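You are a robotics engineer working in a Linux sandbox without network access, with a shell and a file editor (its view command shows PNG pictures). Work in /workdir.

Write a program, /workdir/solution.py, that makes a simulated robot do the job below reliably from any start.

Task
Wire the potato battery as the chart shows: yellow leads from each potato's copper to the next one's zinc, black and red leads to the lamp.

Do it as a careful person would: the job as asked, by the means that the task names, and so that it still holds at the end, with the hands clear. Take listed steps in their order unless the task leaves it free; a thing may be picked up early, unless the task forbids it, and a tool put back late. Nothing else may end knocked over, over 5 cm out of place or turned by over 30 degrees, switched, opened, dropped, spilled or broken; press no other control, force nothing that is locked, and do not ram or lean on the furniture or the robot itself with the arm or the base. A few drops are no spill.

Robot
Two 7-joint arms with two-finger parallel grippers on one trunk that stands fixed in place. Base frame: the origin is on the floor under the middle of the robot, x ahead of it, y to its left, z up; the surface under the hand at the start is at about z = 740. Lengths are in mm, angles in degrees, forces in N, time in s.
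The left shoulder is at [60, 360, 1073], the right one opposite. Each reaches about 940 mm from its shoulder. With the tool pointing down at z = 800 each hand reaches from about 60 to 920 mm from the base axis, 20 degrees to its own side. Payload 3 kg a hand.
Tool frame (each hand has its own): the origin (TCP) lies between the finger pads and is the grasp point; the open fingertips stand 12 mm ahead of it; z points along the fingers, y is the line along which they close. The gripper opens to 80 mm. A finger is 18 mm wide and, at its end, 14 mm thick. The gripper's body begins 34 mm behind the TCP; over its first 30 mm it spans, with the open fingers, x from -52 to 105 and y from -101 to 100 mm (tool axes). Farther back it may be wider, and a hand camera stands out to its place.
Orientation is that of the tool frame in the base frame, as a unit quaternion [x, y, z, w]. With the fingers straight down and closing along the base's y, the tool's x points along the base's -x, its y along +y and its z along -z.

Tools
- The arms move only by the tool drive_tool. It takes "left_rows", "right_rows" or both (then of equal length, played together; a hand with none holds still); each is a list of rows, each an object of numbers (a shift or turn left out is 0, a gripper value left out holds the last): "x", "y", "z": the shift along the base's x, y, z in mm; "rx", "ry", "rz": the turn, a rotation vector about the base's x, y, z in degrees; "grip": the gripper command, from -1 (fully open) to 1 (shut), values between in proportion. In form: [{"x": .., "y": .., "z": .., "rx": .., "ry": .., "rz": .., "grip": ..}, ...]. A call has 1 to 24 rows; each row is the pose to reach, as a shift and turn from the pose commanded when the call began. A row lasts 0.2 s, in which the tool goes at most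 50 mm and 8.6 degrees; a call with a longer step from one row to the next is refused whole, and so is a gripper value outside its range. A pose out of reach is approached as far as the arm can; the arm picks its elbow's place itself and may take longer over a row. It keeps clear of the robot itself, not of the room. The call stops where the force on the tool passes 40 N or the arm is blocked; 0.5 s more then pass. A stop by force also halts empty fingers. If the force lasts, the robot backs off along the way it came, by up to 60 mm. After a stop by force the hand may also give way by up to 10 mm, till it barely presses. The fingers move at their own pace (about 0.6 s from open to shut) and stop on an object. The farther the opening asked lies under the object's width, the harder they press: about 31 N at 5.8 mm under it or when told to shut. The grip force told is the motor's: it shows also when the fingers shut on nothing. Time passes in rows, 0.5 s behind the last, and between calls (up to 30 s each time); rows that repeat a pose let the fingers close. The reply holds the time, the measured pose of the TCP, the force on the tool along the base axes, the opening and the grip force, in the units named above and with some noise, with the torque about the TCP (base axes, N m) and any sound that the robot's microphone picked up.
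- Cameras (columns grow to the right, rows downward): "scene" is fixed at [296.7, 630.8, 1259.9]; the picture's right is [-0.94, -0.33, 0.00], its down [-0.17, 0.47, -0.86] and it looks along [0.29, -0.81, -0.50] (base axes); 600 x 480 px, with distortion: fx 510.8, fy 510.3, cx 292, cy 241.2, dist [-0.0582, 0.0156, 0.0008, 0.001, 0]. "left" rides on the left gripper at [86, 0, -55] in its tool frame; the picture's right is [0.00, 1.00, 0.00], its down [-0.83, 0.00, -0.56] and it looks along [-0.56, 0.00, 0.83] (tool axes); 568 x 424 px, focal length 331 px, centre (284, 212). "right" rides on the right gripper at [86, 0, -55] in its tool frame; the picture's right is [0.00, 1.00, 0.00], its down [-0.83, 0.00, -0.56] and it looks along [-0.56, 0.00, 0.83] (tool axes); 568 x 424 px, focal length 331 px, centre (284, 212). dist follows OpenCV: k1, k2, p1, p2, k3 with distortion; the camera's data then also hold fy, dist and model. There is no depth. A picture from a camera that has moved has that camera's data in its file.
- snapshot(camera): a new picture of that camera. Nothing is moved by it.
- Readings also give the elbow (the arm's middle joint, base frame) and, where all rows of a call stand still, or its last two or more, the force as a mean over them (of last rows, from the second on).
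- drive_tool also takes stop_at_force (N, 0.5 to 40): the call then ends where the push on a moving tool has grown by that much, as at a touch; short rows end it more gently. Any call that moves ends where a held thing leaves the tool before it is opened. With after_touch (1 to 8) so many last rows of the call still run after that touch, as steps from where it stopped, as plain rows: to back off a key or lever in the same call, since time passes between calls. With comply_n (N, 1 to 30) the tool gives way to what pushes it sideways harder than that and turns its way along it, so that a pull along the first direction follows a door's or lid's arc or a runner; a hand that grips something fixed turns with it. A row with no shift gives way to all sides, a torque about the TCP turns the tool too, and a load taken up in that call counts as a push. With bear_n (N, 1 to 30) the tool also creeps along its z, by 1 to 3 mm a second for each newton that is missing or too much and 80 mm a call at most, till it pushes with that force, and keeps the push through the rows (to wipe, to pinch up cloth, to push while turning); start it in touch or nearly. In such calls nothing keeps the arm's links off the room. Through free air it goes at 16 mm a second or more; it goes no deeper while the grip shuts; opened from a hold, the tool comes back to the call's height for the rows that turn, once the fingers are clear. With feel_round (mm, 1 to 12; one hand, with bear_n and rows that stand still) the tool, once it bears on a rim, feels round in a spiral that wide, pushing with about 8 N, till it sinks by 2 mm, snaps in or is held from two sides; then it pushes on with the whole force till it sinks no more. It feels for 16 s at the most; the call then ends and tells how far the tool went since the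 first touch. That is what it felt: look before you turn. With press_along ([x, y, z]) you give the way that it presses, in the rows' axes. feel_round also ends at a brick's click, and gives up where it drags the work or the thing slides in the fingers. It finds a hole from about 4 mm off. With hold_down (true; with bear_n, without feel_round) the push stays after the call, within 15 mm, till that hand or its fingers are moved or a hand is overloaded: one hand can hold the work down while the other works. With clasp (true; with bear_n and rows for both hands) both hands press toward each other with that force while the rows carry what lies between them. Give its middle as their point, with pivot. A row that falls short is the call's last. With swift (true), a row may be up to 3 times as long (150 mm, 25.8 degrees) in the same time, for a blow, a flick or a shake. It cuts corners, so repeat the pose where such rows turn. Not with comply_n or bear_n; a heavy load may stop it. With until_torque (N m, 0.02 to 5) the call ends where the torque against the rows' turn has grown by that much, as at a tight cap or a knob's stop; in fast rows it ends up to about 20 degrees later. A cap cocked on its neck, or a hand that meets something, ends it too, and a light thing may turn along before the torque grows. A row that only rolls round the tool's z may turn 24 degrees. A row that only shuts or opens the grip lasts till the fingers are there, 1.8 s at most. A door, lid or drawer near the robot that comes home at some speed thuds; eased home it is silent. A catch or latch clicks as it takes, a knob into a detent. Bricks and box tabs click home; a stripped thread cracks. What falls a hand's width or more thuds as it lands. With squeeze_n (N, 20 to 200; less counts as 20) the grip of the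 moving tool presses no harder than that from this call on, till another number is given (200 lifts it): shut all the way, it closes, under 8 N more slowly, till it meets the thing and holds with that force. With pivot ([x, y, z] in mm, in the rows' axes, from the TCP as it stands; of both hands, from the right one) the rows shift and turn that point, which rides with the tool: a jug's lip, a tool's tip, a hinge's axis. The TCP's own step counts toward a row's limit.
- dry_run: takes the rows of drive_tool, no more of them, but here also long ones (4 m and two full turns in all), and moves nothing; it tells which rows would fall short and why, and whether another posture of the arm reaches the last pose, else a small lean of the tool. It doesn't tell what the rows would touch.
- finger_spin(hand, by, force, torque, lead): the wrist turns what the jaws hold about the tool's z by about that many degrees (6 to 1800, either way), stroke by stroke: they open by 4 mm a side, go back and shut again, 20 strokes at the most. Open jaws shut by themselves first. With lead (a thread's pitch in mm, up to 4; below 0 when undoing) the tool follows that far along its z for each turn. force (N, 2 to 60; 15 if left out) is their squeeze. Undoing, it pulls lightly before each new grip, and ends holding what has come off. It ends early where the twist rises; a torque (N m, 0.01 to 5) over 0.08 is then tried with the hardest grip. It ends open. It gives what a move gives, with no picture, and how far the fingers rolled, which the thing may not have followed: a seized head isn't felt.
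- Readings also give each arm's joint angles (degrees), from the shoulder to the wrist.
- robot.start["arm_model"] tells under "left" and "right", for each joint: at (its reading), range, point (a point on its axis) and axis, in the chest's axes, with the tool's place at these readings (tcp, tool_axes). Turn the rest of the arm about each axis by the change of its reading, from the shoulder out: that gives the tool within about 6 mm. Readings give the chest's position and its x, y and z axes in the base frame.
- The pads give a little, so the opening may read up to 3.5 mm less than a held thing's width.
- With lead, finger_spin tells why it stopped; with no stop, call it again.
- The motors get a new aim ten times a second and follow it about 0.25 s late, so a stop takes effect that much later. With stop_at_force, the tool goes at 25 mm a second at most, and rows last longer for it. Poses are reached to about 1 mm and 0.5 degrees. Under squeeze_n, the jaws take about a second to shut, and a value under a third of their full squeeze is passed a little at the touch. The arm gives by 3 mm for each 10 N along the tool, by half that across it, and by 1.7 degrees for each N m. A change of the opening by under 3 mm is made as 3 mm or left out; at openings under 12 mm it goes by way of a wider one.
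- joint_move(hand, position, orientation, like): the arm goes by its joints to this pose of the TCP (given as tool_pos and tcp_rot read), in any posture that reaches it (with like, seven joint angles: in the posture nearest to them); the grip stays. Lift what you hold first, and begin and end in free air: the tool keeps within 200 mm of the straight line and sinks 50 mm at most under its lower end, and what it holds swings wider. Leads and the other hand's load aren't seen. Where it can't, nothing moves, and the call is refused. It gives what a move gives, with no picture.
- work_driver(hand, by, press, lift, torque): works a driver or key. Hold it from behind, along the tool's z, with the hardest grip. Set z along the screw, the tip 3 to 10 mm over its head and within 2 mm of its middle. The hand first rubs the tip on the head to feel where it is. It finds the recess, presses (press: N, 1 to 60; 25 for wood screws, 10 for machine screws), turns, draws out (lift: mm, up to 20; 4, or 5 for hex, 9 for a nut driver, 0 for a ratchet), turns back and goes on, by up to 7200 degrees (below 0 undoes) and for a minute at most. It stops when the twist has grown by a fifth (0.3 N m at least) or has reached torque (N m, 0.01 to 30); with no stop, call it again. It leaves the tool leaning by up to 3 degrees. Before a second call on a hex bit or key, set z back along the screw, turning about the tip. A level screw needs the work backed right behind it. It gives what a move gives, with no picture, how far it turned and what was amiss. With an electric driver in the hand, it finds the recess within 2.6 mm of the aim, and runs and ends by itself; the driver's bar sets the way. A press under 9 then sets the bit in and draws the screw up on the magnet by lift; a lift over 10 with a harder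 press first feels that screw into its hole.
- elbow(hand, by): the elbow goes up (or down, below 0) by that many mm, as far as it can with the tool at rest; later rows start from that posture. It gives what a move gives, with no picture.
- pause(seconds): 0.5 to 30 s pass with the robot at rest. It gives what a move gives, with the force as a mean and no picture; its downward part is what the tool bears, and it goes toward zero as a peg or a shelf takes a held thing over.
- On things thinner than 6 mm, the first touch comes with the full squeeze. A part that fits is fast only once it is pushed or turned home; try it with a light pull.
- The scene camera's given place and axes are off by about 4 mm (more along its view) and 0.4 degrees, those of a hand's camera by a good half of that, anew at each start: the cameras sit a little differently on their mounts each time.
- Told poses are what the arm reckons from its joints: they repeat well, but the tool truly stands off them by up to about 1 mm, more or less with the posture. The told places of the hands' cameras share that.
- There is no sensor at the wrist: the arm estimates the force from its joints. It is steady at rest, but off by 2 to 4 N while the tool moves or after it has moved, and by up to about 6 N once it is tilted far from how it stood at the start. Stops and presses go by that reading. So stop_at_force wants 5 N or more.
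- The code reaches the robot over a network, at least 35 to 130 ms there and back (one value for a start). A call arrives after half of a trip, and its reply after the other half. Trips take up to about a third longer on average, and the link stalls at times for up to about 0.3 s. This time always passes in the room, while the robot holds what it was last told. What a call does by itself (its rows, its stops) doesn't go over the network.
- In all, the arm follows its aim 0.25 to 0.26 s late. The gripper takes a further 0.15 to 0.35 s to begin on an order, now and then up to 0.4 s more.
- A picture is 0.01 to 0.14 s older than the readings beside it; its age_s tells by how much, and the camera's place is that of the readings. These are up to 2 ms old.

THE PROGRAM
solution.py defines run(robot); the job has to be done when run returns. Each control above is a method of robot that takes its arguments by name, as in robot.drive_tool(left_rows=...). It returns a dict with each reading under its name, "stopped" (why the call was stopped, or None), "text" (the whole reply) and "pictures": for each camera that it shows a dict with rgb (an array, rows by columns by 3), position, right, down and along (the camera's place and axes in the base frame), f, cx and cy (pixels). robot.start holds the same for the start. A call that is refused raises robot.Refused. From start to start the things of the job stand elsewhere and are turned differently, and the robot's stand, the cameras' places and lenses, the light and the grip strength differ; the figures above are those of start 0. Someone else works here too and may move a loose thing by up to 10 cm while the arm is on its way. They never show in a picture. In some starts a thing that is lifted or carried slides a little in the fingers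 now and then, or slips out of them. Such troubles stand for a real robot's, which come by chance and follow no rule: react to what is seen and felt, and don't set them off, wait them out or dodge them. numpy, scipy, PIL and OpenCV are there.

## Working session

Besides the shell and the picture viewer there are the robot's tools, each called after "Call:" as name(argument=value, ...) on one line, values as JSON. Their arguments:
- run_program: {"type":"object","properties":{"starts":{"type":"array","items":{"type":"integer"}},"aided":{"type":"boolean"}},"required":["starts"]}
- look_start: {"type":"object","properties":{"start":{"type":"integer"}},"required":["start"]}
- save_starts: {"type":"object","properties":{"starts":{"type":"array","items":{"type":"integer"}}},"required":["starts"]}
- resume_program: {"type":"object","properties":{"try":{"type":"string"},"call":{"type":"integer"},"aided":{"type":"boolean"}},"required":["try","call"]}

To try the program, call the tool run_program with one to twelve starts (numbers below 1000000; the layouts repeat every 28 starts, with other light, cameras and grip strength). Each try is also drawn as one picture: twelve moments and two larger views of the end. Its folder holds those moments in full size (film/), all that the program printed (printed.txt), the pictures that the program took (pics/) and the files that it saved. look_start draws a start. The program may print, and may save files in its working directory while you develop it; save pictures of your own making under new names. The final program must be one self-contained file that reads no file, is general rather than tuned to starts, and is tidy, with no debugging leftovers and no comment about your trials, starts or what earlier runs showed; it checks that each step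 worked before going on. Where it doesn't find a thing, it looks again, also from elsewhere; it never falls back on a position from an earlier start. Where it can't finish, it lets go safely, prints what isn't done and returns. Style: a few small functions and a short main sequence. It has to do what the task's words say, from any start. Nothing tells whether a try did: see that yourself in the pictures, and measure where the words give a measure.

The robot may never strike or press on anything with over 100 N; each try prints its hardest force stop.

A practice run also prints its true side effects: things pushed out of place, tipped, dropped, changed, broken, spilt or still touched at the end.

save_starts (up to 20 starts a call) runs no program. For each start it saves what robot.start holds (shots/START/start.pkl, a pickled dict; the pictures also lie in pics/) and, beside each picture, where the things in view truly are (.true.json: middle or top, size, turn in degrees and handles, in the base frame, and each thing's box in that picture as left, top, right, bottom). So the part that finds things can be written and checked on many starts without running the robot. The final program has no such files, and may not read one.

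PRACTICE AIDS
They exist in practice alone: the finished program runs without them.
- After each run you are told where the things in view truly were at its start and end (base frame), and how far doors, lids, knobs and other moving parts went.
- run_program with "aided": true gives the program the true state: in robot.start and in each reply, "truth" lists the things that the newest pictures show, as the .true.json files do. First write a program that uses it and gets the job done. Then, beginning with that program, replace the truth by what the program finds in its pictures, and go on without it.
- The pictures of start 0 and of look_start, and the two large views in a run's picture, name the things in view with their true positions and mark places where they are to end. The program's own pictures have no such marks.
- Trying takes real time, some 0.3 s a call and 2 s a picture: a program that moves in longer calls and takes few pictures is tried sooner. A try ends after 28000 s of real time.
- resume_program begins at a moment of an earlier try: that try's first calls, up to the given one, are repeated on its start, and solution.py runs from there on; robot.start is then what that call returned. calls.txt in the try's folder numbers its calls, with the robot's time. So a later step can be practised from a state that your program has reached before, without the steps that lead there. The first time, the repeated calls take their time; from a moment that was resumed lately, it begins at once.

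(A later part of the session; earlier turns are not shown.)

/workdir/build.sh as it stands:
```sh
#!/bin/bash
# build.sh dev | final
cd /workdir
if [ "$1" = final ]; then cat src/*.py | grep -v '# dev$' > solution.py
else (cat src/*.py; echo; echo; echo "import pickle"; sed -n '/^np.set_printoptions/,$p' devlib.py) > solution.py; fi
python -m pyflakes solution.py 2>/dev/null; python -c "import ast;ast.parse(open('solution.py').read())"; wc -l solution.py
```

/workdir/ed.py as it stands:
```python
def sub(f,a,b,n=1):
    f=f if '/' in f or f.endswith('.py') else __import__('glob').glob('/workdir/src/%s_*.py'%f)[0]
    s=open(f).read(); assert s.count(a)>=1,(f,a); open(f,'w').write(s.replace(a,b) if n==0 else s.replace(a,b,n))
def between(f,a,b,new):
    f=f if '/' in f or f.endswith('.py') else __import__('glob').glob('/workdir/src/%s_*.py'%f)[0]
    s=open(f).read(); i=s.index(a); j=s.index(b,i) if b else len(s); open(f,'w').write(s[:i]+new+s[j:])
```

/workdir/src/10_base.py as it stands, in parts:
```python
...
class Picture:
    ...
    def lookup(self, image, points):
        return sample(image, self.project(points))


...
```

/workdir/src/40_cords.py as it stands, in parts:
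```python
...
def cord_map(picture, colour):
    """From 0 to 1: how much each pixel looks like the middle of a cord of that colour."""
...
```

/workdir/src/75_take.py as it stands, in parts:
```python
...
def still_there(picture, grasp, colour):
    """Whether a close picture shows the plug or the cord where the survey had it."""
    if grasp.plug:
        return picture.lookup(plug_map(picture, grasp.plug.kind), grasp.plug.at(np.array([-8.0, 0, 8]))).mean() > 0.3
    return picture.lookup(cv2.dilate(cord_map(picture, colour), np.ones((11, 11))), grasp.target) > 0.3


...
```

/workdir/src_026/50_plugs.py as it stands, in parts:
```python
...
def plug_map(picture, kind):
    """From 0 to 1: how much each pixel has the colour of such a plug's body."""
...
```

```bash
cd /workdir && cat src/95_main.py; cat devlib.py
```

```text
# ---------------------------------------------------------------- the job

class Job:
    """The wiring, with what is known of its state: the holes that have a plug in them, and those where it is home."""

    def __init__(self, rig, scenery):
        self.rig, self.scenery = rig, scenery
        self.holes = {name: scenery.board.point(local) for name, local in HOLES.items()}
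        self.filled, self.home, self.failures = set(), set(), []
        self.layout, self.unwired, self.anchor, self.free_end, self.spare_plugs = None, None, None, None, []

    def look_round(self, aside):
        """Surveys the table and checks that the plugs put in so far still stand in their holes."""
        rig, self.layout = self.rig, None
        rig.tag = 'survey'  # dev
        pictures = survey(rig, self.scenery.board.middle + aside * Y)
        rig.move({hand: rest(hand) for hand in HANDS})
        note(rig, 'drift', *[np.degrees(rig.joints(hand)).round() for hand in HANDS])  # dev
        for hand in HANDS:
            rig.unwind(hand, rest(hand))
        note(rig, 'plain', *[np.degrees(rig.joints(hand)).round() for hand in HANDS], *[rig.pose(hand)[0] - rest(hand)[0] for hand in HANDS])  # dev
        self.layout = Layout(pictures, self.scenery)
        if not self.filled:
            self.unwired = self.layout.cords["yellow"]
        for kind, name in (end for _, ends in LEADS for end in ends.items() if end[1] in self.filled):
            plug = self.layout.standing(self.holes[name], kind)
            note(rig, 'stands', name, plug.score, plug.at(BODY / 2)[2] - self.holes[name][2])  # dev
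            if self.layout.is_empty(self.holes[name], kind):
                note(rig, 'GONE', name)  # dev
                self.filled.discard(name)
                self.home.discard(name)
            elif plug.score > 0.6 and plug.at(BODY / 2)[2] > self.holes[name][2] + 3.5:
                note(rig, 'PROUD', name)  # dev
                self.home.discard(name)

    def open_leads(self):
        """The leads still to be done; those that are begun come first."""
        leads = [(colour, ends) for colour, ends in LEADS if not self.home.issuperset(ends.values())]
        return sorted(leads, key=lambda lead: self.filled.isdisjoint(lead[1].values()))

    def inserters(self, names):
        """The hands that reach these holes with ease, or else the one that reaches them best."""
        def stretch(hand):
            return max(self.rig.stretch(hand, (self.holes[name] + 40 * Z, upright(hand, self.scenery))) for name in names)

        return [hand for hand in HANDS if stretch(hand) < EASY_REACH - 25] or [min(HANDS, key=stretch)]

    def take(self, finder, grasps, colour, preferred, preference):
        """Closes a hand on the best of the grasps; returns the grasp and the hand."""
        handicap = {hand: preference * (hand not in preferred) for hand in HANDS}
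        grasp, hand = choose_grasp(self.rig, self.scenery, finder.ranked(grasps, colour, self.failures), handicap)
        note(self.rig, 'GRASP', colour, hand, preferred, grasp.plug and grasp.plug.kind, self.scenery.board.local(grasp.target).round(), grasp.cost, 'o%d' % grasp.opening)  # dev
        self.failures.append((grasp.target, 15, 90))
        close_on(self.rig, self.scenery, hand, grasp, colour)
        return grasp, hand

    def finder(self):
        return GraspFinder(self.layout, [self.holes[name] for name in self.filled])

    def fetch(self, colour, ends):
        """Takes a lead off the table; returns the hand that then has one of its plugs along its axis, and the plug."""
        rig, scenery, inserters = self.rig, self.scenery, self.inserters(ends.values())
        if "zinc" in ends:
            self.layout.find_zinc(colour, scenery.is_hemmed_in)
        finder, self.spare_plugs = self.finder(), [plug.middle for plug in self.layout.plugs]
        _, holder = self.take(finder, [*finder.plug_grasps(colour), *finder.cord_grasps(colour, self.unwired)], colour, inserters, 20)
        lift(rig, scenery, holder)
        while True:
            hold_up(rig, scenery, holder)
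            holder = OTHER[holder]
            held = catch(rig, holder, colour, list(ends))
            take_over(rig, scenery, holder)
            if OTHER[holder] in inserters:
                return OTHER[holder], hand_over(rig, OTHER[holder], held)

    def seat(self, hand, held, name, partner=None):
        """Pushes the plug that a hand holds into its hole and lets go."""
        rig, snaps = self.rig, self.rig.snaps
        carry_to(rig, self.scenery, hand, self.holes[name], partner)
        hole = find_way_in(rig, hand, self.scenery, held, self.holes[name])
        self.filled.add(name)
        self.anchor = hole
        if rig.snaps == snaps:
            push_home(rig, hand, 23)
        if rig.snaps > snaps or press_sleeve(rig, hand, hole):
            self.home.add(name)
        release(rig, self.scenery, hand)
        rig.look(hand)  # dev
        note(rig, 'SEATED' if name in self.home else 'UNSNAPPED', name)  # dev

    def wire(self, colour, ends):
        """Wires a loose lead: one hand catches the second plug and keeps it ready while the first goes in."""
        rig, scenery = self.rig, self.scenery
        hand, first = self.fetch(colour, ends)
        helper = OTHER[hand]
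        hold_up(rig, scenery, hand)
        second = catch(rig, helper, colour, [kind for kind in ends if kind != first.kind])
        swing_round(rig, scenery, helper, 380, 150 * SIDE[hand] * Y - 130 * Z)
        self.seat(hand, first, ends[first.kind], helper)
        self.free_end = rig.aim[helper][0] * [1, 1, 0] + self.anchor * Z
        rig.shift(hand, 130 * Z + 20 * SIDE[hand] * Y)
        self.seat(hand, hand_over(rig, hand, second), ends[second.kind])

    def find_free_plug(self, colour, kind):
        """The free plug of the lead that is plugged in at the anchor: near where it was last, and not one that lay there before."""
        near = self.anchor if self.free_end is None else self.free_end
        if kind == "zinc":
            self.layout.find_zinc(colour, lambda end: np.linalg.norm(end - near) < 200)

        def doubt(plug):
            spare = any(np.linalg.norm(plug.middle - middle) < 6 for middle in self.spare_plugs)
            return np.linalg.norm(plug.middle - near) + 400 * spare + 60 * (plug.colour is None) - 300 * min(plug.score, 0.85)

        plugs = [plug for plug in self.finder().loose
                 if plug.kind == kind and plug.colour in (colour, None) and np.linalg.norm(plug.middle - self.anchor) < CORD + 30]
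        note(self.rig, 'free', *[v for p in plugs for v in (self.scenery.board.local(p.middle).round(), p.score, p.colour, doubt(p))])  # dev
        if not plugs or min(map(doubt, plugs)) > 60:
            raise Setback("a lead's free plug was not seen")
        plug = min(plugs, key=doubt)
        plug.colour, self.free_end = colour, plug.middle
        return plug

    def finish(self, colour, kind, name):
        """Picks up the free plug of a lead that is plugged in at the anchor, and plugs it in."""
        rig, plug, finder = self.rig, self.find_free_plug(colour, kind), self.finder()
        helpers = [OTHER[hand] for hand in self.inserters([name])]
        grasp, helper = self.take(finder, list(finder.free_end_grasps(plug)), colour, helpers, 160)
        for station in (grasp.position + 50 * Z, (grasp.position + self.anchor) / 2 * [1, 1, 0] + (self.anchor + 150) * Z):
            creep(rig, helper, station, 20, 7)
        if not (grasp.ready and helper in helpers):
            raise Setback("the free plug has to be laid down afresh")
        held = Plug(kind, plug.middle, plug.axis).in_tool((grasp.position, grasp.R)).clamped()
        rig.move({helper: beside(rig, helper, self.anchor + 50 * Z)}, 25)
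        self.seat(OTHER[helper], hand_over(rig, OTHER[helper], held), name)

    def press_home(self, name):
        """Presses a plug home that stands proud in its hole."""
        rig, hand, hole = self.rig, self.inserters([name])[0], self.holes[name]
        rig.grip(hand, 22)
        for station in way_to(rig, self.scenery, hand, hole + (BODY + 26) * Z, upright(hand, self.scenery)):
            rig.move({hand: station})
        if press_sleeve(rig, hand, hole):
            self.home.add(name)
        release(rig, self.scenery, hand)
        if name not in self.home:
            raise Setback("a plug did not go home")

    def advance(self, colour, ends):
        """Does what is left to do on one lead."""
        self.rig.tag = 'lead'  # dev
        missing = [(kind, name) for kind, name in ends.items() if name not in self.filled]
        standing = [name for name in ends.values() if name in self.filled]
        self.anchor = self.holes[standing[0]] if standing else None
        if not standing:
            self.wire(colour, ends)
        elif missing:
            self.finish(colour, *missing[0])
        else:
            self.press_home(next(name for name in standing if name not in self.home))
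        self.free_end = None

    def let_go(self):
        """Sets down whatever the hands hold: in front of the board if it is plugged in, else at the table's end."""
        rig, scenery = self.rig, self.scenery
        other, keeper = sorted(HANDS, key=lambda hand: (rig.shut[hand], rig.has_plug(hand), rig.pose(hand)[0][2]))
        if not rig.shut[keeper]:
            return
        rise = scenery.table + 420 - rig.aim[other][0][2]
        if rig.shut[other] and self.anchor is None and rise > 0:
            rig.move({hand: (rig.aim[hand][0] + rise * Z, rig.aim[hand][1]) for hand in HANDS}, 25)
        self.clear_hand(other)
        if self.anchor is None:
            self.failures.append((park(rig, scenery, keeper, np.concatenate(list(self.layout.cords.values()))), 100, 60))
        elif rig.width(keeper) > 1:
            self.free_end = lay_in_front(rig, scenery, keeper, self.anchor)

    def clear_hand(self, hand):
        """Opens a hand and takes it back from whatever it was at."""
        rig = self.rig
        position, R = rig.aim[hand]
        if position[2] < self.scenery.table + 130:
            release(rig, self.scenery, hand)
        elif position[2] > self.scenery.table + 180 and rig.missed(hand, rest(hand)):
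            rig.grip(hand, max(rig.width(hand), 50))
            attempt(rig, rig.shift, hand, -60 * R[:, 2], 20)
        rig.grip(hand, 80)
        withdraw(rig, self.scenery, hand)

    def clear_hands(self):
        for hand in sorted(HANDS, key=lambda hand: -self.rig.pose(hand)[0][2]):
            attempt(self.rig, self.clear_hand, hand)


def withdraw(rig, scenery, hand):
    """Takes an empty hand up and out to its resting place."""
    position, R = rig.aim[hand]
    above = rig.within_reach(hand, (np.r_[position[:2], max(position[2], scenery.table + 300)], R))[0]
    for station in (position + min(above[2] - position[2], 70) * Z, above, np.r_[rest(hand)[0][:2], above[2]]):
        attempt(rig, rig.move, {hand: (station, R)})
    rig.unwind(hand, rest(hand))


def attempt(rig, step, *arguments):
    """Runs a step; returns its result (True if it has none), or None if it did not work."""
    try:
        return step(*arguments) or True
    except (Setback, rig.robot.Refused) as trouble:
        print(f"{rig.state['t']:.0f} s: {trouble}")
        note(rig, 'SETBACK', trouble)  # dev
        return None


def work(job):
    """Wires lead after lead till a survey shows all plugs in their holes."""
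    rig, setbacks = job.rig, 0
    while setbacks < PATIENCE:
        looked = attempt(rig, job.look_round, 35 * np.sin(2.4 * setbacks))
        if looked and not job.open_leads():
            return
        if not (looked and attempt(rig, job.advance, *job.open_leads()[0])):
            setbacks += 1
            rig.tag = 'undo'  # dev
            for hand in HANDS: rig.look(hand)  # dev
            attempt(rig, job.let_go)
        job.clear_hands()
        save_job(job)  # dev
        if os.path.exists('/workdir/STOP'): return  # dev


def run(robot):
    rig = Rig(robot)
    record(rig)  # dev
    scenery = attempt(rig, get_ready, rig, 0) or attempt(rig, get_ready, rig, 25) or attempt(rig, get_ready, rig, -25)
    if not scenery:
        print("Not done: the board was not found, so no lead was wired")
        return
    job = Job(rig, scenery)
    save_state(rig, job.scenery)  # dev
    work(job)
    for colour, ends in job.open_leads():
        print(f"Not done: the {colour} lead between", " and ".join(ends.values()))
    note(rig, 'END', len(job.home))  # dev
import glob,pickle,sys,time
for _f in sorted(glob.glob('/workdir/src/*.py')): exec(compile(open(_f).read(),_f,'exec'))
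np.set_printoptions(precision=2,suppress=True,linewidth=170)
class _R:
    def __init__(s,r,start): s.__dict__['r']=r; s.__dict__['start']=start
    def __getattr__(s,k): return getattr(s.r,k)
def resumed(robot):
    S=pickle.load(open('/workdir/shots/0/start.pkl','rb'))
    rig=Rig(_R(robot,S)); rig.wait(.5); rig.aim={h:rig.pose(h) for h in HANDS}; return rig
def rep(rig,h,tag=''):
    o=rig.state; note(rig,tag,h,'t',o['t'],(o['stopped'] or '')[:40],o[h+'_tool_pos'],'F',o[h+'_contact_force'],'w',o[h+'_grip_width'],[l[:150] for l in o['text'].split('\n') if 'sound' in l or 'felt' in l or 'heard' in l or 'short' in l])
def truth(rig,cam,name='plug'):
    return [t for t in rig.robot.snapshot(camera=cam).get('truth',[]) if name in t['name']]
def record(rig):
    """logs each picture's meta data (and truth) in order"""
    log=[]; rig.tag='ready'; rig.truth=None
    def look(hand):
        o=rig.robot.snapshot(camera=hand); d=o['pictures'][hand]
        log.append(dict(hand=hand,width=rig.width(hand),corr=rig.correction[hand],tint=rig.tint[hand],truth=o.get('truth'),tag=rig.tag,mark=rig.__dict__.pop('mark',None),t=rig.state['t'],poses={h:rig.pose(h) for h in HANDS}))
        rig.truth=o.get('truth'); rig.nlook=len(log)-1
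        with open('looks.pkl','ab') as f: pickle.dump(log[-1],f)
        log[-1]=None
        return Picture(d,hand,rig.pose(hand),rig.width(hand),rig.correction[hand],rig.tint[hand])
    rig.look=look
def save_state(rig,sc): pickle.dump((rig.correction,rig.tint,sc.board.middle,sc.board.R,{k:v for k,v in sc.__dict__.items() if k!="board"}),open("state.pkl","wb"))
def load_state(run,rig=None):
    c,t,m,R,d=pickle.load(open(run+"/state.pkl","rb")); sc=Scenery.__new__(Scenery); sc.__dict__.update(d); sc.board=Board(m); sc.board.R=R
    if rig: rig.correction,rig.tint=c,t
    return sc
def _fmt(v):
    if isinstance(v,np.ndarray): return '['+' '.join(_fmt(x) for x in v)+']'
    if isinstance(v,(float,np.floating)): return ('%.2f'%v if abs(v)<1.5 else '%.1f'%v).rstrip('0').rstrip('.')
    return str(v)
def note(rig,*a):
    with open('notes.txt','a') as f: print('%4.0f'%rig.state['t'],'#%d'%getattr(rig,'nlook',0),*[_fmt(v) for v in a],file=f)
    if a[0] in ('END',): print(*a,rig.state['t'])
def true_error(rig,plug,R=np.eye(3)):
    T=[t for t in (rig.truth or []) if 'plug' in t['name'] and np.linalg.norm(t['centre']-plug.middle)<30]
    if not T: return ''
    t=min(T,key=lambda t:np.linalg.norm(t['centre']-plug.middle)); s=''
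    if plug.kind=='copper' and t['tilt']<12: s=' yaw %d/%d'%(np.degrees(np.arctan2(plug.strip[1],plug.strip[0]))%180,t['yaw']%180)
    return 'err'+_fmt(((plug.at(5.5)-t['centre'])@R).round(1))+' tilt %d/%d'%(angle(plug.axis,-Z),t['tilt'])+s
def peek(rig,hand,what,holder=None):
    rig.mark=(what,holder or hand); rig.look(hand)
import os
def log_reply(rig):
    o=rig.state; t=o['text']
    if o['stopped'] or 'out of reach' in t: note(rig,'STOP',(o['stopped'] or 'reach '+t.split('as the arm can:')[-1].split('(')[-1])[:70],*[rig.force(h) for h in HANDS])
    for l in t.split('\n'):
        if 'heard' in l and l.strip()!='heard: snap': note(rig,'SOUND',l[:50])
def save_job(job):
    with open('jobs.pkl','ab') as f: pickle.dump((job.rig.state['t'],{k:v for k,v in job.__dict__.items() if k in('filled','home','failures','anchor','free_end','spare_plugs','unwired')}),f)
def load_job(run,rig,t):
    job=Job(rig,load_state(run,rig)); f=open(run+'/jobs.pkl','rb')
    try:
        while True:
            u,d=pickle.load(f)
            if u<=t+.5: job.__dict__.update(d)
    except EOFError: return job
```

```bash
cd /workdir && python - <<'E'
from ed import *
sub('75','''    if grasp.plug:
        return picture.lookup(plug_map(picture, grasp.plug.kind), grasp.plug.at(np.array([-8.0, 0, 8]))).mean() > 0.3
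    return picture.lookup(cv2.dilate(cord_map(picture, colour), np.ones((11, 11))), grasp.target) > 0.3
''','''    image = plug_map(picture, grasp.plug.kind) if grasp.plug else cord_map(picture, colour)
    points = grasp.plug.at(np.array([-8.0, 0, 8])) if grasp.plug else grasp.target
    return picture.lookup(cv2.dilate(image, np.ones((11, 11))), points).mean() > 0.3
''')
E
./build.sh dev; cp -r src src_032; ls STOP 2>/dev/null; nproc; free -g; df -h /workdir | tail -1; cat sm.py
```

```text
1942 solution.py
2
               total        used        free      shared  buff/cache   available
Mem:               3           0           3           0           0           3
Swap:              0           0           0
/dev/vda        252G  6.4G   75G   8% /
import sys,glob,re
# sm.py run-prefix [starts]: compact summary of notes
for r in sorted(glob.glob('runs/%s_start*'%sys.argv[1]),key=lambda r:int(r.split('start')[1])):
    if sys.argv[2:] and r.split('start')[1] not in sys.argv[2:]: continue
    out=[];felt=0;blind=0
    try: lines=open(r+'/notes.txt').read().split('\n')
    except FileNotFoundError: continue
    for l in lines:
        w=l.split()
        if len(w)<3: continue
        k=w[2]
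        if k=='GRASP': out.append('\n %s%s %s%s %s%s'%(w[0],w[1],w[3][0],w[4][0].upper(),re.search(r"\] (\S+) \[",l).group(1)[:3].replace('Non',''),l[l.rindex('['):l.rindex(']')+1]))
        elif k in('felt','miss'): felt+=1
        elif k=='sight' and w[3]=='None': blind+=1
        elif k=='push' and w[3]=='False': out.append('ns')
        elif k=='SEATED': out.append(w[3]+('(%dm)'%felt if felt else '')); felt=blind=0
        elif k=='STOP':
            if 'reach' not in l and 'touch' not in l and 'grown' not in l: out.append('[STOP %s]'%' '.join(w[3:])[:60])
        elif k=='SETBACK':
            s=' '.join(w[3:]); s='reach' if 'out of reach' in s else s.replace('the ','').replace('a ','')[:28]; out.append('[%s %s]'%(w[1],s)); felt=blind=0
        elif k.isupper(): out.append('[%s %s]'%(w[1],' '.join(w[2:])[:40]))
        elif k in('recatch','regrip'): out.append(k+w[1])
    print(r.split('/')[1],' '.join(out))
```

Call:
run_program(starts=[131,132,124,117,128,129,130,112,114,118,120,126])

```text
start 131: the program ran to its end; ended at 2262 s after 1719 calls; force stops 0; side effects: none; picture: runs/032_start131/film.png
truly, at the start (base frame, mm): black lead middle [375.0, 13.0, 756.0]; black lamp plug middle [335.0, 131.0, 746.0], turned 54.0 degrees; zinc nail plug middle [307.0, -88.0, 746.0], turned 165.0 degrees; red lead middle [347.0, 11.0, 754.0]; red lamp plug middle [360.0, -8.0, 748.0], turned -158.0 degrees; copper strip plug middle [332.0, -21.0, 748.0], turned 53.0 degrees; yellow lead middle [415.0, 228.0, 752.0]; zinc nail plug middle [369.0, 200.0, 746.0], turned -150.0 degrees; yellow lead middle [357.0, -260.0, 770.0]; copper strip plug middle [353.0, -222.0, 746.0], turned -155.0 degrees; zinc nail plug middle [334.0,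 -357.0, 746.0], turned 174.0 degrees; yellow lead middle [677.0, -204.0, 747.0]; copper strip plug middle [633.0, -29.0, 746.0], turned -153.0 degrees; zinc nail plug middle [721.0, -310.0, 746.0], turned 56.0 degrees; yellow lead middle [603.0, -288.0, 764.0]; copper strip plug middle [561.0, -245.0, 746.0], turned 55.0 degrees
truly, at the end (base frame, mm): black lead middle [437.0, 43.0, 805.0]; black lamp plug middle [460.0, 115.0, 799.0], turned 56.0 degrees; zinc nail plug middle [460.0, 46.0, 796.0], turned 13.0 degrees; red lead middle [538.0, 28.0, 843.0]; red lamp plug middle [550.0, 115.0, 799.0], turned 1.0 degrees; copper strip plug middle [550.0, 46.0, 795.0], turned -88.0 degrees; yellow lead middle [574.0, -73.0, 814.0]; copper strip plug middle [550.0, -52.0, 795.0], turned -93.0 degrees; zinc nail plug middle [550.0, 6.0, 795.0], turned -64.0 degrees; yellow lead middle [552.0, -170.0, 814.0]; copper strip plug middle [550.0, -150.0, 795.0], turned -93.0 degrees; zinc nail plug middle [550.0, -92.0, 797.0], turned 178.0 degrees; yellow lead middle [435.0, -85.0, 814.0]; copper strip plug middle [460.0, 6.0, 795.0], turned 87.0 degrees; zinc nail plug middle [460.0, -52.0, 796.0], turned -113.0 degrees; yellow lead middle [472.0, -79.0, 801.0]
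706 s: the lead got caught or slipped as it was lifted
1676 s: no plug was seen hanging clear
END 14 2262.3

start 132: the program ran to its end; ended at 3377 s after 2842 calls; force stops 0; side effects: none; picture: runs/032_start132/film.png
truly, at the start (base frame, mm): black lead middle [363.0, -62.0, 745.0]; black lamp plug middle [365.0, -84.0, 746.0], turned -17.0 degrees; zinc nail plug middle [324.0, -52.0, 746.0], turned 165.0 degrees; red lead middle [583.0, 110.0, 767.0]; red lamp plug middle [647.0, 46.0, 746.0], turned -28.0 degrees; copper strip plug middle [507.0, 65.0, 775.0], turned -94.0 degrees; yellow lead middle [384.0, 35.0, 758.0]; copper strip plug middle [333.0, 21.0, 746.0], turned 167.0 degrees; zinc nail plug middle [402.0, 16.0, 746.0], turned -95.0 degrees; yellow lead middle [405.0, -442.0, 765.0]; copper strip plug middle [312.0, -462.0, 746.0], turned 172.0 degrees; zinc nail plug middle [529.0, -396.0, 746.0], turned 85.0 degrees; yellow lead middle [352.0, -285.0, 751.0]; copper strip plug middle [325.0, -199.0, 746.0], turned -144.0 degrees; zinc nail plug middle [351.0, -296.0, 748.0], turned 38.0 degrees; yellow lead middle [697.0, -481.0, 755.0]
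truly, at the end (base frame, mm): black lead middle [453.0, -116.0, 817.0]; black lamp plug middle [460.0, -35.0, 799.0], turned -140.0 degrees; zinc nail plug middle [460.0, -104.0, 795.0], turned -136.0 degrees; red lead middle [536.0, -102.0, 816.0]; red lamp plug middle [550.0, -35.0, 799.0], turned -146.0 degrees; copper strip plug middle [465.0, -76.0, 791.0], turned 113.0 degrees; yellow lead middle [473.0, -314.0, 809.0]; copper strip plug middle [460.0, -340.0, 795.0], turned -87.0 degrees; zinc nail plug middle [550.0, -340.0, 795.0], turned -49.0 degrees; yellow lead middle [443.0, -229.0, 800.0]; copper strip plug middle [460.0, -242.0, 795.0], turned -90.0 degrees; zinc nail plug middle [460.0, -300.0, 795.0], turned -151.0 degrees; yellow lead middle [553.0, -134.0, 809.0]; copper strip plug middle [550.0, -201.0, 797.0], turned -92.0 degrees; zinc nail plug middle [550.0, -144.0, 795.0], turned 49.0 degrees; yellow lead middle [535.0, -238.0, 798.0]
2108 s: the plug did not enter its hole
2200 s: the hand met something above the lead
2274 s: the hand met something above the lead
2356 s: the free plug has to be laid down afresh
2438 s: the free plug has to be laid down afresh
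2488 s: a lead's free plug was not seen
2537 s: a lead's free plug was not seen
2587 s: a lead's free plug was not seen
2637 s: a lead's free plug was not seen
2685 s: a lead's free plug was not seen
2735 s: a lead's free plug was not seen
2784 s: a lead's free plug was not seen
2834 s: a lead's free plug was not seen
2883 s: a lead's free plug was not seen
2930 s: a lead's free plug was not seen
2980 s: a lead's free plug was not seen
3027 s: a lead's free plug was not seen
3074 s: a lead's free plug was not seen
3121 s: a lead's free plug was not seen
3168 s: a lead's free plug was not seen
3215 s: a lead's free plug was not seen
3262 s: a lead's free plug was not seen
3311 s: a lead's free plug was not seen
3359 s: a lead's free plug was not seen
Not done: the red lead between 6Cu and red socket
END 13 3376.8

start 124: the program ran to its end; ended at 2355 s after 1766 calls; force stops 0; side effects: none; picture: runs/032_start124/film.png
truly, at the start (base frame, mm): black lead middle [526.0, 274.0, 746.0]; black lamp plug middle [654.0, 252.0, 746.0], turned -34.0 degrees; zinc nail plug middle [347.0, 283.0, 746.0], turned -108.0 degrees; red lead middle [459.0, 312.0, 751.0]; copper strip plug middle [472.0, 279.0, 746.0], turned -76.0 degrees; yellow lead middle [594.0, 138.0, 752.0]; copper strip plug middle [579.0, 190.0, 746.0], turned 3.0 degrees; zinc nail plug middle [596.0, 0.0, 746.0], turned -15.0 degrees; yellow lead middle [582.0, -132.0, 760.0]; copper strip plug middle [579.0, -139.0, 746.0], turned 174.0 degrees; zinc nail plug middle [580.0, -50.0, 746.0], turned -131.0 degrees; yellow lead middle [391.0, -358.0, 755.0]; copper strip plug middle [355.0, -351.0, 746.0], turned 180.0 degrees; zinc nail plug middle [392.0, -349.0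, 746.0], turned 152.0 degrees; yellow lead middle [310.0, -299.0, 759.0]; copper strip plug middle [288.0, -258.0, 746.0], turned 118.0 degrees
truly, at the end (base frame, mm): black lead middle [385.0, 41.0, 817.0]; black lamp plug middle [410.0, 115.0, 799.0], turned 25.0 degrees; zinc nail plug middle [410.0, 46.0, 795.0], turned -31.0 degrees; red lead middle [522.0, 33.0, 800.0]; red lamp plug middle [500.0, 115.0, 799.0], turned 137.0 degrees; copper strip plug middle [500.0, 46.0, 795.0], turned 93.0 degrees; yellow lead middle [411.0, -163.0, 804.0]; copper strip plug middle [410.0, -92.0, 795.0], turned -87.0 degrees; zinc nail plug middle [410.0, -150.0, 796.0], turned -13.0 degrees; yellow lead middle [446.0, -146.0, 803.0]; copper strip plug middle [410.0, -190.0, 795.0], turned 93.0 degrees; zinc nail plug middle [500.0, -190.0, 795.0], turned -9.0 degrees; yellow lead middle [527.0, 26.0, 795.0]; copper strip plug middle [500.0, -51.0, 796.0], turned 87.0 degrees; zinc nail plug middle [500.0, 6.0, 795.0], turned 63.0 degrees; yellow lead middle [485.0, -158.0, 806.0]
479 s: the plug has slid too far in the fingers
1488 s: the hand met something above the lead
END 14 2354.5

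start 117: the program ran to its end; ended at 2719 s after 1989 calls; force stops 1, the hardest at 44 N; side effects: none; picture: runs/032_start117/film.png
truly, at the start (base frame, mm): black lead middle [559.0, 84.0, 772.0]; black lamp plug middle [674.0, 25.0, 746.0], turned -38.0 degrees; zinc nail plug middle [405.0, 71.0, 746.0], turned 159.0 degrees; red lead middle [473.0, 80.0, 755.0]; red lamp plug middle [509.0, 121.0, 746.0], turned 108.0 degrees; copper strip plug middle [389.0, 25.0, 746.0], turned -128.0 degrees; yellow lead middle [685.0, 63.0, 749.0]; copper strip plug middle [687.0, 64.0, 746.0], turned -81.0 degrees; zinc nail plug middle [685.0, -67.0, 746.0], turned -150.0 degrees; yellow lead middle [755.0, -370.0, 755.0]; copper strip plug middle [768.0, -346.0, 746.0], turned 62.0 degrees; zinc nail plug middle [757.0, -390.0, 746.0], turned -45.0 degrees; yellow lead middle [387.0, -167.0, 755.0]; copper strip plug middle [400.0, -138.0, 746.0], turned 38.0 degrees; zinc nail plug middle [401.0, -184.0, 746.0], turned 18.0 degrees; yellow lead middle [564.0, -243.0, 764.0]
truly, at the end (base frame, mm): black lead middle [540.0, 65.0, 804.0]; black lamp plug middle [510.0, 65.0, 800.0], turned 13.0 degrees; zinc nail plug middle [510.0, -4.0, 795.0], turned 49.0 degrees; red lead middle [582.0, -13.0, 815.0]; red lamp plug middle [600.0, 65.0, 799.0], turned -18.0 degrees; copper strip plug middle [601.0, -4.0, 796.0], turned -90.0 degrees; yellow lead middle [539.0, -194.0, 811.0]; copper strip plug middle [510.0, -142.0, 795.0], turned -87.0 degrees; zinc nail plug middle [510.0, -200.0, 797.0], turned -38.0 degrees; yellow lead middle [609.0, -129.0, 808.0]; copper strip plug middle [600.0, -200.0, 797.0], turned 90.0 degrees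; zinc nail plug middle [600.0, -142.0, 797.0], turned -110.0 degrees; yellow lead middle [553.0, -200.0, 839.0]; copper strip plug middle [510.0, -240.0, 795.0], turned 93.0 degrees; zinc nail plug middle [600.0, -240.0, 795.0], turned -90.0 degrees; yellow lead middle [490.0, -46.0, 796.0]
405 s: the fingers met something
1093 s: the plug has slid too far in the fingers
1818 s: the plug has slid too far in the fingers
2292 s: no plug was seen hanging clear
2393 s: the hand met something above the lead
END 14 2719.4

start 128: the program ran to its end; ended at 2622 s after 1995 calls; force stops 0; side effects: none; picture: runs/032_start128/film.png
truly, at the start (base frame, mm): black lead middle [353.0, -26.0, 764.0]; black lamp plug middle [333.0, 28.0, 746.0], turned 11.0 degrees; zinc nail plug middle [314.0, -104.0, 747.0], turned -124.0 degrees; red lead middle [605.0, 177.0, 745.0]; red lamp plug middle [620.0, 205.0, 746.0], turned 82.0 degrees; copper strip plug middle [610.0, 171.0, 749.0], turned 132.0 degrees; yellow lead middle [513.0, 175.0, 745.0]; copper strip plug middle [496.0, 168.0, 746.0], turned -42.0 degrees; zinc nail plug middle [534.0, 170.0, 746.0], turned 127.0 degrees; yellow lead middle [319.0, -262.0, 752.0]; copper strip plug middle [279.0, -351.0, 746.0], turned 96.0 degrees; zinc nail plug middle [261.0, -308.0, 746.0], turned 170.0 degrees; yellow lead middle [326.0, -285.0, 758.0]; copper strip plug middle [327.0, -256.0, 746.0], turned -55.0 degrees; zinc nail plug middle [260.0, -231.0, 746.0], turned -107.0 degrees; yellow lead middle [483.0, -358.0, 760.0]
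truly, at the end (base frame, mm): black lead middle [412.0, -56.0, 809.0]; black lamp plug middle [410.0, 15.0, 800.0], turned -135.0 degrees; zinc nail plug middle [410.0, -54.0, 795.0], turned 5.0 degrees; red lead middle [466.0, 16.0, 818.0]; red lamp plug middle [500.0, 15.0, 799.0], turned 60.0 degrees; copper strip plug middle [500.0, -54.0, 796.0], turned -89.0 degrees; yellow lead middle [535.0, -184.0, 805.0]; copper strip plug middle [500.0, -250.0, 797.0], turned -91.0 degrees; zinc nail plug middle [500.0, -192.0, 796.0], turned 137.0 degrees; yellow lead middle [459.0, -242.0, 809.0]; copper strip plug middle [410.0, -192.0, 795.0], turned 93.0 degrees; zinc nail plug middle [410.0, -250.0, 795.0], turned -43.0 degrees; yellow lead middle [530.0, -168.0, 822.0]; copper strip plug middle [500.0, -152.0, 795.0], turned -93.0 degrees; zinc nail plug middle [500.0, -94.0, 796.0], turned 149.0 degrees; yellow lead middle [436.0, -82.0, 796.0]
223 s: no plug was seen hanging clear
606 s: the hand met something above the lead
731 s: no plug was seen hanging clear
1403 s: another lead hangs on this one
END 14 2621.6

start 129: the program ran to its end; ended at 2926 s after 2042 calls; force stops 0; side effects: none; picture: runs/032_start129/film.png
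truly, at the start (base frame, mm): black lead middle [376.0, 171.0, 742.0]; black lamp plug middle [407.0, 103.0, 746.0], turned -48.0 degrees; zinc nail plug middle [382.0, 189.0, 746.0], turned -175.0 degrees; red lead middle [361.0, 125.0, 743.0]; red lamp plug middle [386.0, -20.0, 746.0], turned -131.0 degrees; copper strip plug middle [398.0, 229.0, 746.0], turned 103.0 degrees; yellow lead middle [504.0, 145.0, 745.0]; copper strip plug middle [401.0, 63.0, 746.0], turned -88.0 degrees; zinc nail plug middle [559.0, 175.0, 746.0], turned 94.0 degrees; yellow lead middle [445.0, -385.0, 755.0]; copper strip plug middle [446.0, -405.0, 746.0], turned -106.0 degrees; zinc nail plug middle [469.0, -361.0, 746.0], turned 0.0 degrees; yellow lead middle [533.0, -291.0, 768.0]; copper strip plug middle [613.0, -252.0, 746.0], turned 87.0 degrees; zinc nail plug middle [450.0, -252.0, 746.0], turned -93.0 degrees; yellow lead middle [541.0, -195.0, 765.0]
truly, at the end (base frame, mm): black lead middle [485.0, 49.0, 800.0]; black lamp plug middle [510.0, 115.0, 800.0], turned 124.0 degrees; zinc nail plug middle [510.0, 46.0, 795.0], turned 143.0 degrees; red lead middle [572.0, 52.0, 824.0]; red lamp plug middle [600.0, 115.0, 799.0], turned 35.0 degrees; copper strip plug middle [600.0, 46.0, 795.0], turned 91.0 degrees; yellow lead middle [589.0, -91.0, 800.0]; copper strip plug middle [600.0, -150.0, 795.0], turned 93.0 degrees; zinc nail plug middle [600.0, -92.0, 795.0], turned -63.0 degrees; yellow lead middle [581.0, 2.0, 801.0]; copper strip plug middle [600.0, -52.0, 795.0], turned -92.0 degrees; zinc nail plug middle [600.0, 6.0, 796.0], turned -163.0 degrees; yellow lead middle [514.0, -70.0, 817.0]; copper strip plug middle [510.0, -92.0, 795.0], turned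 88.0 degrees; zinc nail plug middle [510.0, -150.0, 796.0], turned -12.0 degrees; yellow lead middle [549.0, 18.0, 804.0]
1023 s: no plug was seen hanging clear
1462 s: no plug was seen hanging clear
1628 s: no plug was seen hanging clear
1836 s: no plug was seen hanging clear
2040 s: no plug was seen hanging clear
END 14 2925.7

start 130: the program ran to its end; ended at 2221 s after 1717 calls; force stops 0; side effects: none; picture: runs/032_start130/film.png
truly, at the start (base frame, mm): black lead middle [453.0, 144.0, 752.0]; black lamp plug middle [434.0, 131.0, 746.0], turned -173.0 degrees; zinc nail plug middle [428.0, 174.0, 746.0], turned 105.0 degrees; red lead middle [664.0, -18.0, 757.0]; red lamp plug middle [769.0, 55.0, 746.0], turned -35.0 degrees; copper strip plug middle [691.0, -100.0, 747.0], turned -33.0 degrees; yellow lead middle [548.0, 104.0, 754.0]; copper strip plug middle [694.0, 169.0, 746.0], turned -125.0 degrees; zinc nail plug middle [408.0, 41.0, 746.0], turned -124.0 degrees; yellow lead middle [535.0, -355.0, 764.0]; copper strip plug middle [684.0, -314.0, 746.0], turned 1.0 degrees; zinc nail plug middle [387.0, -376.0, 746.0], turned -165.0 degrees; yellow lead middle [393.0, -233.0, 754.0]; copper strip plug middle [381.0, -188.0, 746.0], turned 153.0 degrees; zinc nail plug middle [398.0, -286.0, 746.0], turned -61.0 degrees; yellow lead middle [416.0, -298.0, 755.0]
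truly, at the end (base frame, mm): black lead middle [545.0, -98.0, 804.0]; black lamp plug middle [510.0, -35.0, 800.0], turned 157.0 degrees; zinc nail plug middle [510.0, -104.0, 795.0], turned 173.0 degrees; red lead middle [578.0, -99.0, 805.0]; red lamp plug middle [600.0, -35.0, 799.0], turned 124.0 degrees; copper strip plug middle [600.0, -104.0, 797.0], turned 87.0 degrees; yellow lead middle [584.0, -158.0, 796.0]; copper strip plug middle [600.0, -202.0, 795.0], turned -87.0 degrees; zinc nail plug middle [600.0, -144.0, 797.0], turned -44.0 degrees; yellow lead middle [534.0, -131.0, 790.0]; copper strip plug middle [510.0, -144.0, 795.0], turned -87.0 degrees; zinc nail plug middle [510.0, -202.0, 796.0], turned 69.0 degrees; yellow lead middle [477.0, -243.0, 796.0]; copper strip plug middle [510.0, -242.0, 795.0], turned -87.0 degrees; zinc nail plug middle [510.0, -300.0, 796.0], turned -171.0 degrees; yellow lead middle [535.0, -294.0, 799.0]
END 14 2220.5

start 112: the program ran to its end; ended at 2371 s after 2120 calls; force stops 0; side effects: pb lead yellow21 a on the floor; pb lead yellow21 b on the floor; picture: runs/032_start112/film.png
truly, at the start (base frame, mm): black lead middle [453.0, 121.0, 748.0]; black lamp plug middle [465.0, 39.0, 746.0], turned -12.0 degrees; zinc nail plug middle [514.0, 226.0, 746.0], turned 71.0 degrees; red lead middle [550.0, 76.0, 746.0]; red lamp plug middle [630.0, 88.0, 746.0], turned 73.0 degrees; copper strip plug middle [473.0, 96.0, 746.0], turned 88.0 degrees; yellow lead middle [716.0, 210.0, 746.0]; copper strip plug middle [654.0, 167.0, 746.0], turned 6.0 degrees; zinc nail plug middle [690.0, 181.0, 746.0], turned -176.0 degrees; yellow lead middle [424.0, -277.0, 753.0]; copper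 strip plug middle [430.0, -364.0, 746.0], turned 142.0 degrees; zinc nail plug middle [432.0, -192.0, 747.0], turned -157.0 degrees; yellow lead middle [451.0, -207.0, 755.0]; copper strip plug middle [468.0, -159.0, 746.0], turned 104.0 degrees; zinc nail plug middle [419.0, -246.0, 746.0], turned -113.0 degrees; yellow lead middle [596.0, -463.0, 755.0]
truly, at the end (base frame, mm): black lead middle [453.0, 121.0, 748.0]; black lamp plug middle [465.0, 39.0, 746.0], turned -12.0 degrees; zinc nail plug middle [514.0, 226.0, 746.0], turned 71.0 degrees; red lead middle [550.0, 76.0, 746.0]; copper strip plug middle [473.0, 96.0, 746.0], turned 88.0 degrees; yellow lead middle [598.0, -236.0, 809.0]; copper strip plug middle [560.0, -290.0, 795.0], turned -92.0 degrees; zinc nail plug middle [650.0, -290.0, 795.0], turned -46.0 degrees; yellow lead middle [578.0, -168.0, 819.0]; copper strip plug middle [560.0, -191.0, 795.0], turned 91.0 degrees; zinc nail plug middle [560.0, -250.0, 796.0], turned -24.0 degrees; yellow lead middle [273.0, -139.0, 20.0]; zinc nail plug middle [371.0, -75.0, 7.0], turned -165.0 degrees; yellow lead middle [667.0, -172.0, 800.0]; copper strip plug middle [650.0, -250.0, 795.0], turned 89.0 degrees; zinc nail plug middle [650.0, -192.0, 796.0], turned 61.0 degrees
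1214 s: no way was found to take hold of a lead
1259 s: no way was found to take hold of a lead
1346 s: the lead got caught or slipped as it was lifted
1426 s: the lead got caught or slipped as it was lifted
1471 s: a lead's free plug was not seen
1515 s: a lead's free plug was not seen
1560 s: a lead's free plug was not seen
1606 s: a lead's free plug was not seen
1650 s: a lead's free plug was not seen
1696 s: a lead's free plug was not seen
1743 s: a lead's free plug was not seen
1790 s: a lead's free plug was not seen
1837 s: a lead's free plug was not seen
1885 s: a lead's free plug was not seen
1931 s: a lead's free plug was not seen
1979 s: a lead's free plug was not seen
2026 s: a lead's free plug was not seen
2074 s: a lead's free plug was not seen
2123 s: a lead's free plug was not seen
2169 s: a lead's free plug was not seen
2216 s: a lead's free plug was not seen
2262 s: a lead's free plug was not seen
2307 s: a lead's free plug was not seen
2355 s: a lead's free plug was not seen
Not done: the yellow lead between 1Cu and 2Zn
Not done: the yellow lead between 5Cu and 6Zn
Not done: the black lead between 1Zn and black socket
Not done: the red lead between 6Cu and red socket
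END 7 2371.4

start 114: the program ran to its end; ended at 2266 s after 1714 calls; force stops 0; side effects: none; picture: runs/032_start114/film.png
truly, at the start (base frame, mm): black lead middle [392.0, 58.0, 761.0]; black lamp plug middle [339.0, 124.0, 746.0], turned 167.0 degrees; zinc nail plug middle [384.0, -60.0, 746.0], turned -37.0 degrees; red lead middle [398.0, 257.0, 750.0]; red lamp plug middle [360.0, 295.0, 746.0], turned 144.0 degrees; copper strip plug middle [351.0, 194.0, 747.0], turned -116.0 degrees; yellow lead middle [628.0, 10.0, 765.0]; copper strip plug middle [636.0, -109.0, 746.0], turned -73.0 degrees; zinc nail plug middle [642.0, 103.0, 746.0], turned 123.0 degrees; yellow lead middle [342.0, -132.0, 757.0]; copper strip plug middle [314.0, -184.0, 746.0], turned -151.0 degrees; zinc nail plug middle [319.0, -10.0, 746.0], turned -145.0 degrees; yellow lead middle [441.0, -367.0, 753.0]; copper strip plug middle [405.0, -338.0, 746.0], turned -176.0 degrees; zinc nail plug middle [448.0, -337.0, 746.0], turned 163.0 degrees; yellow lead middle [499.0, -361.0, 754.0]
truly, at the end (base frame, mm): black lead middle [437.0, 50.0, 807.0]; black lamp plug middle [460.0, 115.0, 799.0], turned 94.0 degrees; zinc nail plug middle [460.0, 46.0, 796.0], turned -179.0 degrees; red lead middle [554.0, 122.0, 798.0]; red lamp plug middle [550.0, 115.0, 800.0], turned -48.0 degrees; copper strip plug middle [550.0, 46.0, 795.0], turned -91.0 degrees; yellow lead middle [441.0, -51.0, 793.0]; copper strip plug middle [460.0, 6.0, 795.0], turned 93.0 degrees; zinc nail plug middle [460.0, -52.0, 795.0], turned -86.0 degrees; yellow lead middle [453.0, -172.0, 806.0]; copper strip plug middle [460.0, -92.0, 795.0], turned -93.0 degrees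; zinc nail plug middle [460.0, -150.0, 795.0], turned -113.0 degrees; yellow lead middle [481.0, -156.0, 795.0]; copper strip plug middle [460.0, -190.0, 797.0], turned -89.0 degrees; zinc nail plug middle [550.0, -190.0, 795.0], turned 163.0 degrees; yellow lead middle [534.0, -127.0, 820.0]
1360 s: no plug was seen hanging clear
END 14 2265.8

start 118: the program ran to its end; ended at 2156 s after 1652 calls; force stops 0; side effects: none; picture: runs/032_start118/film.png
truly, at the start (base frame, mm): black lead middle [466.0, 142.0, 745.0]; black lamp plug middle [442.0, 46.0, 746.0], turned -48.0 degrees; zinc nail plug middle [579.0, 119.0, 746.0], turned 49.0 degrees; red lead middle [467.0, -71.0, 743.0]; red lamp plug middle [442.0, -179.0, 746.0], turned -150.0 degrees; copper strip plug middle [480.0, 26.0, 746.0], turned -6.0 degrees; yellow lead middle [780.0, 117.0, 745.0]; copper strip plug middle [785.0, 122.0, 746.0], turned 66.0 degrees; zinc nail plug middle [821.0, 81.0, 746.0], turned -32.0 degrees; yellow lead middle [468.0, -438.0, 764.0]; copper strip plug middle [457.0, -361.0, 746.0], turned -45.0 degrees; zinc nail plug middle [461.0, -498.0, 746.0], turned 134.0 degrees; yellow lead middle [427.0, -362.0, 745.0]; copper strip plug middle [423.0, -241.0, 746.0], turned 145.0 degrees; zinc nail plug middle [437.0, -529.0, 746.0], turned -144.0 degrees; yellow lead middle [445.0, -322.0, 754.0]
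truly, at the end (base frame, mm): black lead middle [607.0, -90.0, 810.0]; black lamp plug middle [560.0, -35.0, 799.0], turned 84.0 degrees; zinc nail plug middle [560.0, -104.0, 795.0], turned 151.0 degrees; red lead middle [627.0, -26.0, 809.0]; red lamp plug middle [650.0, -35.0, 799.0], turned 169.0 degrees; copper strip plug middle [650.0, -103.0, 795.0], turned -90.0 degrees; yellow lead middle [626.0, -136.0, 804.0]; copper strip plug middle [650.0, -202.0, 795.0], turned 89.0 degrees; zinc nail plug middle [650.0, -144.0, 795.0], turned -17.0 degrees; yellow lead middle [549.0, -220.0, 808.0]; copper strip plug middle [560.0, -242.0, 796.0], turned -87.0 degrees; zinc nail plug middle [560.0, -300.0, 795.0], turned 64.0 degrees; yellow lead middle [641.0, -304.0, 814.0]; copper strip plug middle [560.0, -340.0, 795.0], turned -93.0 degrees; zinc nail plug middle [650.0, -340.0, 796.0], turned -140.0 degrees; yellow lead middle [679.0, -232.0, 819.0]
1275 s: a move fell short (out of reach)
END 14 2156.3

start 120: the program ran to its end; ended at 2221 s after 1661 calls; force stops 0; side effects: none; picture: runs/032_start120/film.png
truly, at the start (base frame, mm): black lead middle [395.0, 111.0, 748.0]; black lamp plug middle [422.0, 190.0, 746.0], turned -2.0 degrees; zinc nail plug middle [400.0, 24.0, 746.0], turned -25.0 degrees; red lead middle [462.0, 199.0, 749.0]; red lamp plug middle [401.0, 134.0, 746.0], turned -163.0 degrees; copper strip plug middle [413.0, 234.0, 746.0], turned 84.0 degrees; yellow lead middle [427.0, 67.0, 750.0]; copper strip plug middle [432.0, -26.0, 746.0], turned -28.0 degrees; zinc nail plug middle [428.0, 58.0, 746.0], turned 81.0 degrees; yellow lead middle [365.0, -254.0, 745.0]; copper strip plug middle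 [406.0, -203.0, 746.0], turned -125.0 degrees; zinc nail plug middle [370.0, -267.0, 746.0], turned 50.0 degrees; yellow lead middle [524.0, -469.0, 754.0]; yellow lead middle [373.0, -258.0, 751.0]; copper strip plug middle [401.0, -78.0, 746.0], turned 153.0 degrees; zinc nail plug middle [395.0, -384.0, 746.0], turned 131.0 degrees
truly, at the end (base frame, mm): black lead middle [536.0, -7.0, 803.0]; black lamp plug middle [510.0, 65.0, 799.0], turned 99.0 degrees; zinc nail plug middle [510.0, -4.0, 795.0], turned 120.0 degrees; red lead middle [565.0, -1.0, 807.0]; red lamp plug middle [600.0, 65.0, 800.0], turned 11.0 degrees; copper strip plug middle [600.0, -4.0, 795.0], turned 91.0 degrees; yellow lead middle [588.0, -133.0, 799.0]; copper strip plug middle [600.0, -200.0, 795.0], turned -88.0 degrees; zinc nail plug middle [600.0, -142.0, 795.0], turned -152.0 degrees; yellow lead middle [606.0, -35.0, 812.0]; copper strip plug middle [600.0, -102.0, 795.0], turned -93.0 degrees; zinc nail plug middle [600.0, -44.0, 795.0], turned 58.0 degrees; yellow lead middle [556.0, -202.0, 805.0]; copper strip plug middle [510.0, -240.0, 796.0], turned -93.0 degrees; zinc nail plug middle [600.0, -240.0, 795.0], turned -151.0 degrees; yellow lead middle [474.0, -203.0, 791.0]
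1028 s: no plug was seen hanging clear
END 14 2220.6

start 126: the program ran to its end; ended at 2063 s after 1648 calls; force stops 0; side effects: none; picture: runs/032_start126/film.png
truly, at the start (base frame, mm): black lead middle [332.0, 288.0, 743.0]; black lamp plug middle [289.0, 241.0, 746.0], turned -74.0 degrees; red lead middle [353.0, 210.0, 761.0]; red lamp plug middle [307.0, 82.0, 746.0], turned -35.0 degrees; copper strip plug middle [318.0, 309.0, 747.0], turned 73.0 degrees; yellow lead middle [456.0, 162.0, 769.0]; copper strip plug middle [302.0, 203.0, 748.0], turned 151.0 degrees; zinc nail plug middle [591.0, 108.0, 748.0], turned -7.0 degrees; yellow lead middle [359.0, -355.0, 768.0]; copper strip plug middle [283.0, -375.0, 746.0], turned -131.0 degrees; zinc nail plug middle [353.0, -290.0, 775.0], turned -94.0 degrees; yellow lead middle [311.0, -143.0, 754.0]; copper strip plug middle [301.0, -165.0, 746.0], turned 47.0 degrees; zinc nail plug middle [324.0, -53.0, 746.0], turned -47.0 degrees; yellow lead middle [405.0, -306.0, 759.0]; copper strip plug middle [495.0, -245.0, 746.0], turned 68.0 degrees
truly, at the end (base frame, mm): black lead middle [413.0, 135.0, 808.0]; black lamp plug middle [410.0, 115.0, 799.0], turned -62.0 degrees; zinc nail plug middle [410.0, 46.0, 795.0], turned 153.0 degrees; red lead middle [473.0, 53.0, 814.0]; red lamp plug middle [500.0, 115.0, 799.0], turned -81.0 degrees; copper strip plug middle [500.0, 46.0, 795.0], turned -88.0 degrees; yellow lead middle [443.0, -63.0, 798.0]; copper strip plug middle [410.0, 6.0, 795.0], turned -87.0 degrees; zinc nail plug middle [410.0, -52.0, 796.0], turned -99.0 degrees; yellow lead middle [409.0, -158.0, 802.0]; copper strip plug middle [410.0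, -92.0, 795.0], turned 93.0 degrees; zinc nail plug middle [410.0, -150.0, 796.0], turned -75.0 degrees; yellow lead middle [490.0, -55.0, 805.0]; copper strip plug middle [500.0, -53.0, 797.0], turned 91.0 degrees; zinc nail plug middle [500.0, 6.0, 796.0], turned 78.0 degrees; yellow lead middle [442.0, -153.0, 806.0]
1494 s: a move fell short (out of reach)
END 14 2063.1
```

```bash
cd /workdir && python sm.py 032 132 112
```

```text
032_start112 
 99#53 yR [98 -220 -13] 2Zn 1Cu(1m) 
 373#117 yR [-200 -217 -24] [#119 SOUND heard: thud, thud] 3Zn 2Cu 
 651#175 yL cop[53 333 -41] 3Cu 4Zn 
 950#240 yR [-10 -291 -11] 4Cu 5Zn [#299 no way was found to take hol] [#322 no way was found to take hol] 
 1306#345 yR [-28 43 7] [STOP stopped in row 3 (right hand): the force on the tool changed] [#348 SOUND heard: pop] [#348 lead got caught or slipped a] 
 1388#371 yR [-53 105 4] [STOP stopped in row 3 (right hand): the force on the tool changed] [#374 lead got caught or slipped a] [#397 GONE 1Cu] [#397 lead's free plug was not see] [#420 lead's free plug was not see] [#443 lead's free plug was not see] [#466 lead's free plug was not see] [#489 lead's free plug was not see] [#512 lead's free plug was not see] [#535 lead's free plug was not see] [#558 lead's free plug was not see] [#581 lead's free plug was not see] [#604 lead's free plug was not see] [#627 lead's free plug was not see] [#650 lead's free plug was not see] [#673 lead's free plug was not see] [#696 lead's free plug was not see] [#719 lead's free plug was not see] [#742 lead's free plug was not see] [#765 lead's free plug was not see] [#788 lead's free plug was not see] [#811 lead's free plug was not see] [#834 lead's free plug was not see] [#836 END 7]
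032_start132 
 100#53 yR [139 -138 -38] 2Zn 1Cu 
 401#114 yR [-38 -185 -18] 2Cu 3Zn 
 677#175 yR cop[-174 238 -41] 4Zn 3Cu 
 957#233 yR [177 -234 -36] 5Zn 4Cu 
 1217#291 yR [-155 -33 -32] 6Zn 5Cu(1m) 
 1494#355 bL [-172 121 -44] 1Zn black 
 1759#405 rL cop[1 287 -8] red [#477 plug did not enter its hole] 
 2176#500 rL [-108 164 -28] [STOP stopped in row 9 (left hand): the force on the tool changed ] [#501 hand met something above lea] 
 2250#524 rL [-107 164 -27] [STOP stopped in row 9 (left hand): the force on the tool changed ] [#525 hand met something above lea] 
 2322#548 rL [-94 162 -12] [#549 free plug has to be laid dow] 
 2405#572 rL [-83 96 9] [#573 free plug has to be laid dow] [#596 lead's free plug was not see] [#619 lead's free plug was not see] [#642 lead's free plug was not see] [#665 lead's free plug was not see] [#688 lead's free plug was not see] [#711 lead's free plug was not see] [#734 lead's free plug was not see] [#757 lead's free plug was not see] [#780 lead's free plug was not see] [#803 lead's free plug was not see] [#826 lead's free plug was not see] [#849 lead's free plug was not see] [#872 lead's free plug was not see] [#895 lead's free plug was not see] [#918 lead's free plug was not see] [#941 lead's free plug was not see] [#964 lead's free plug was not see] [#987 lead's free plug was not see] [#1010 lead's free plug was not see] [#1012 END 13]
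```

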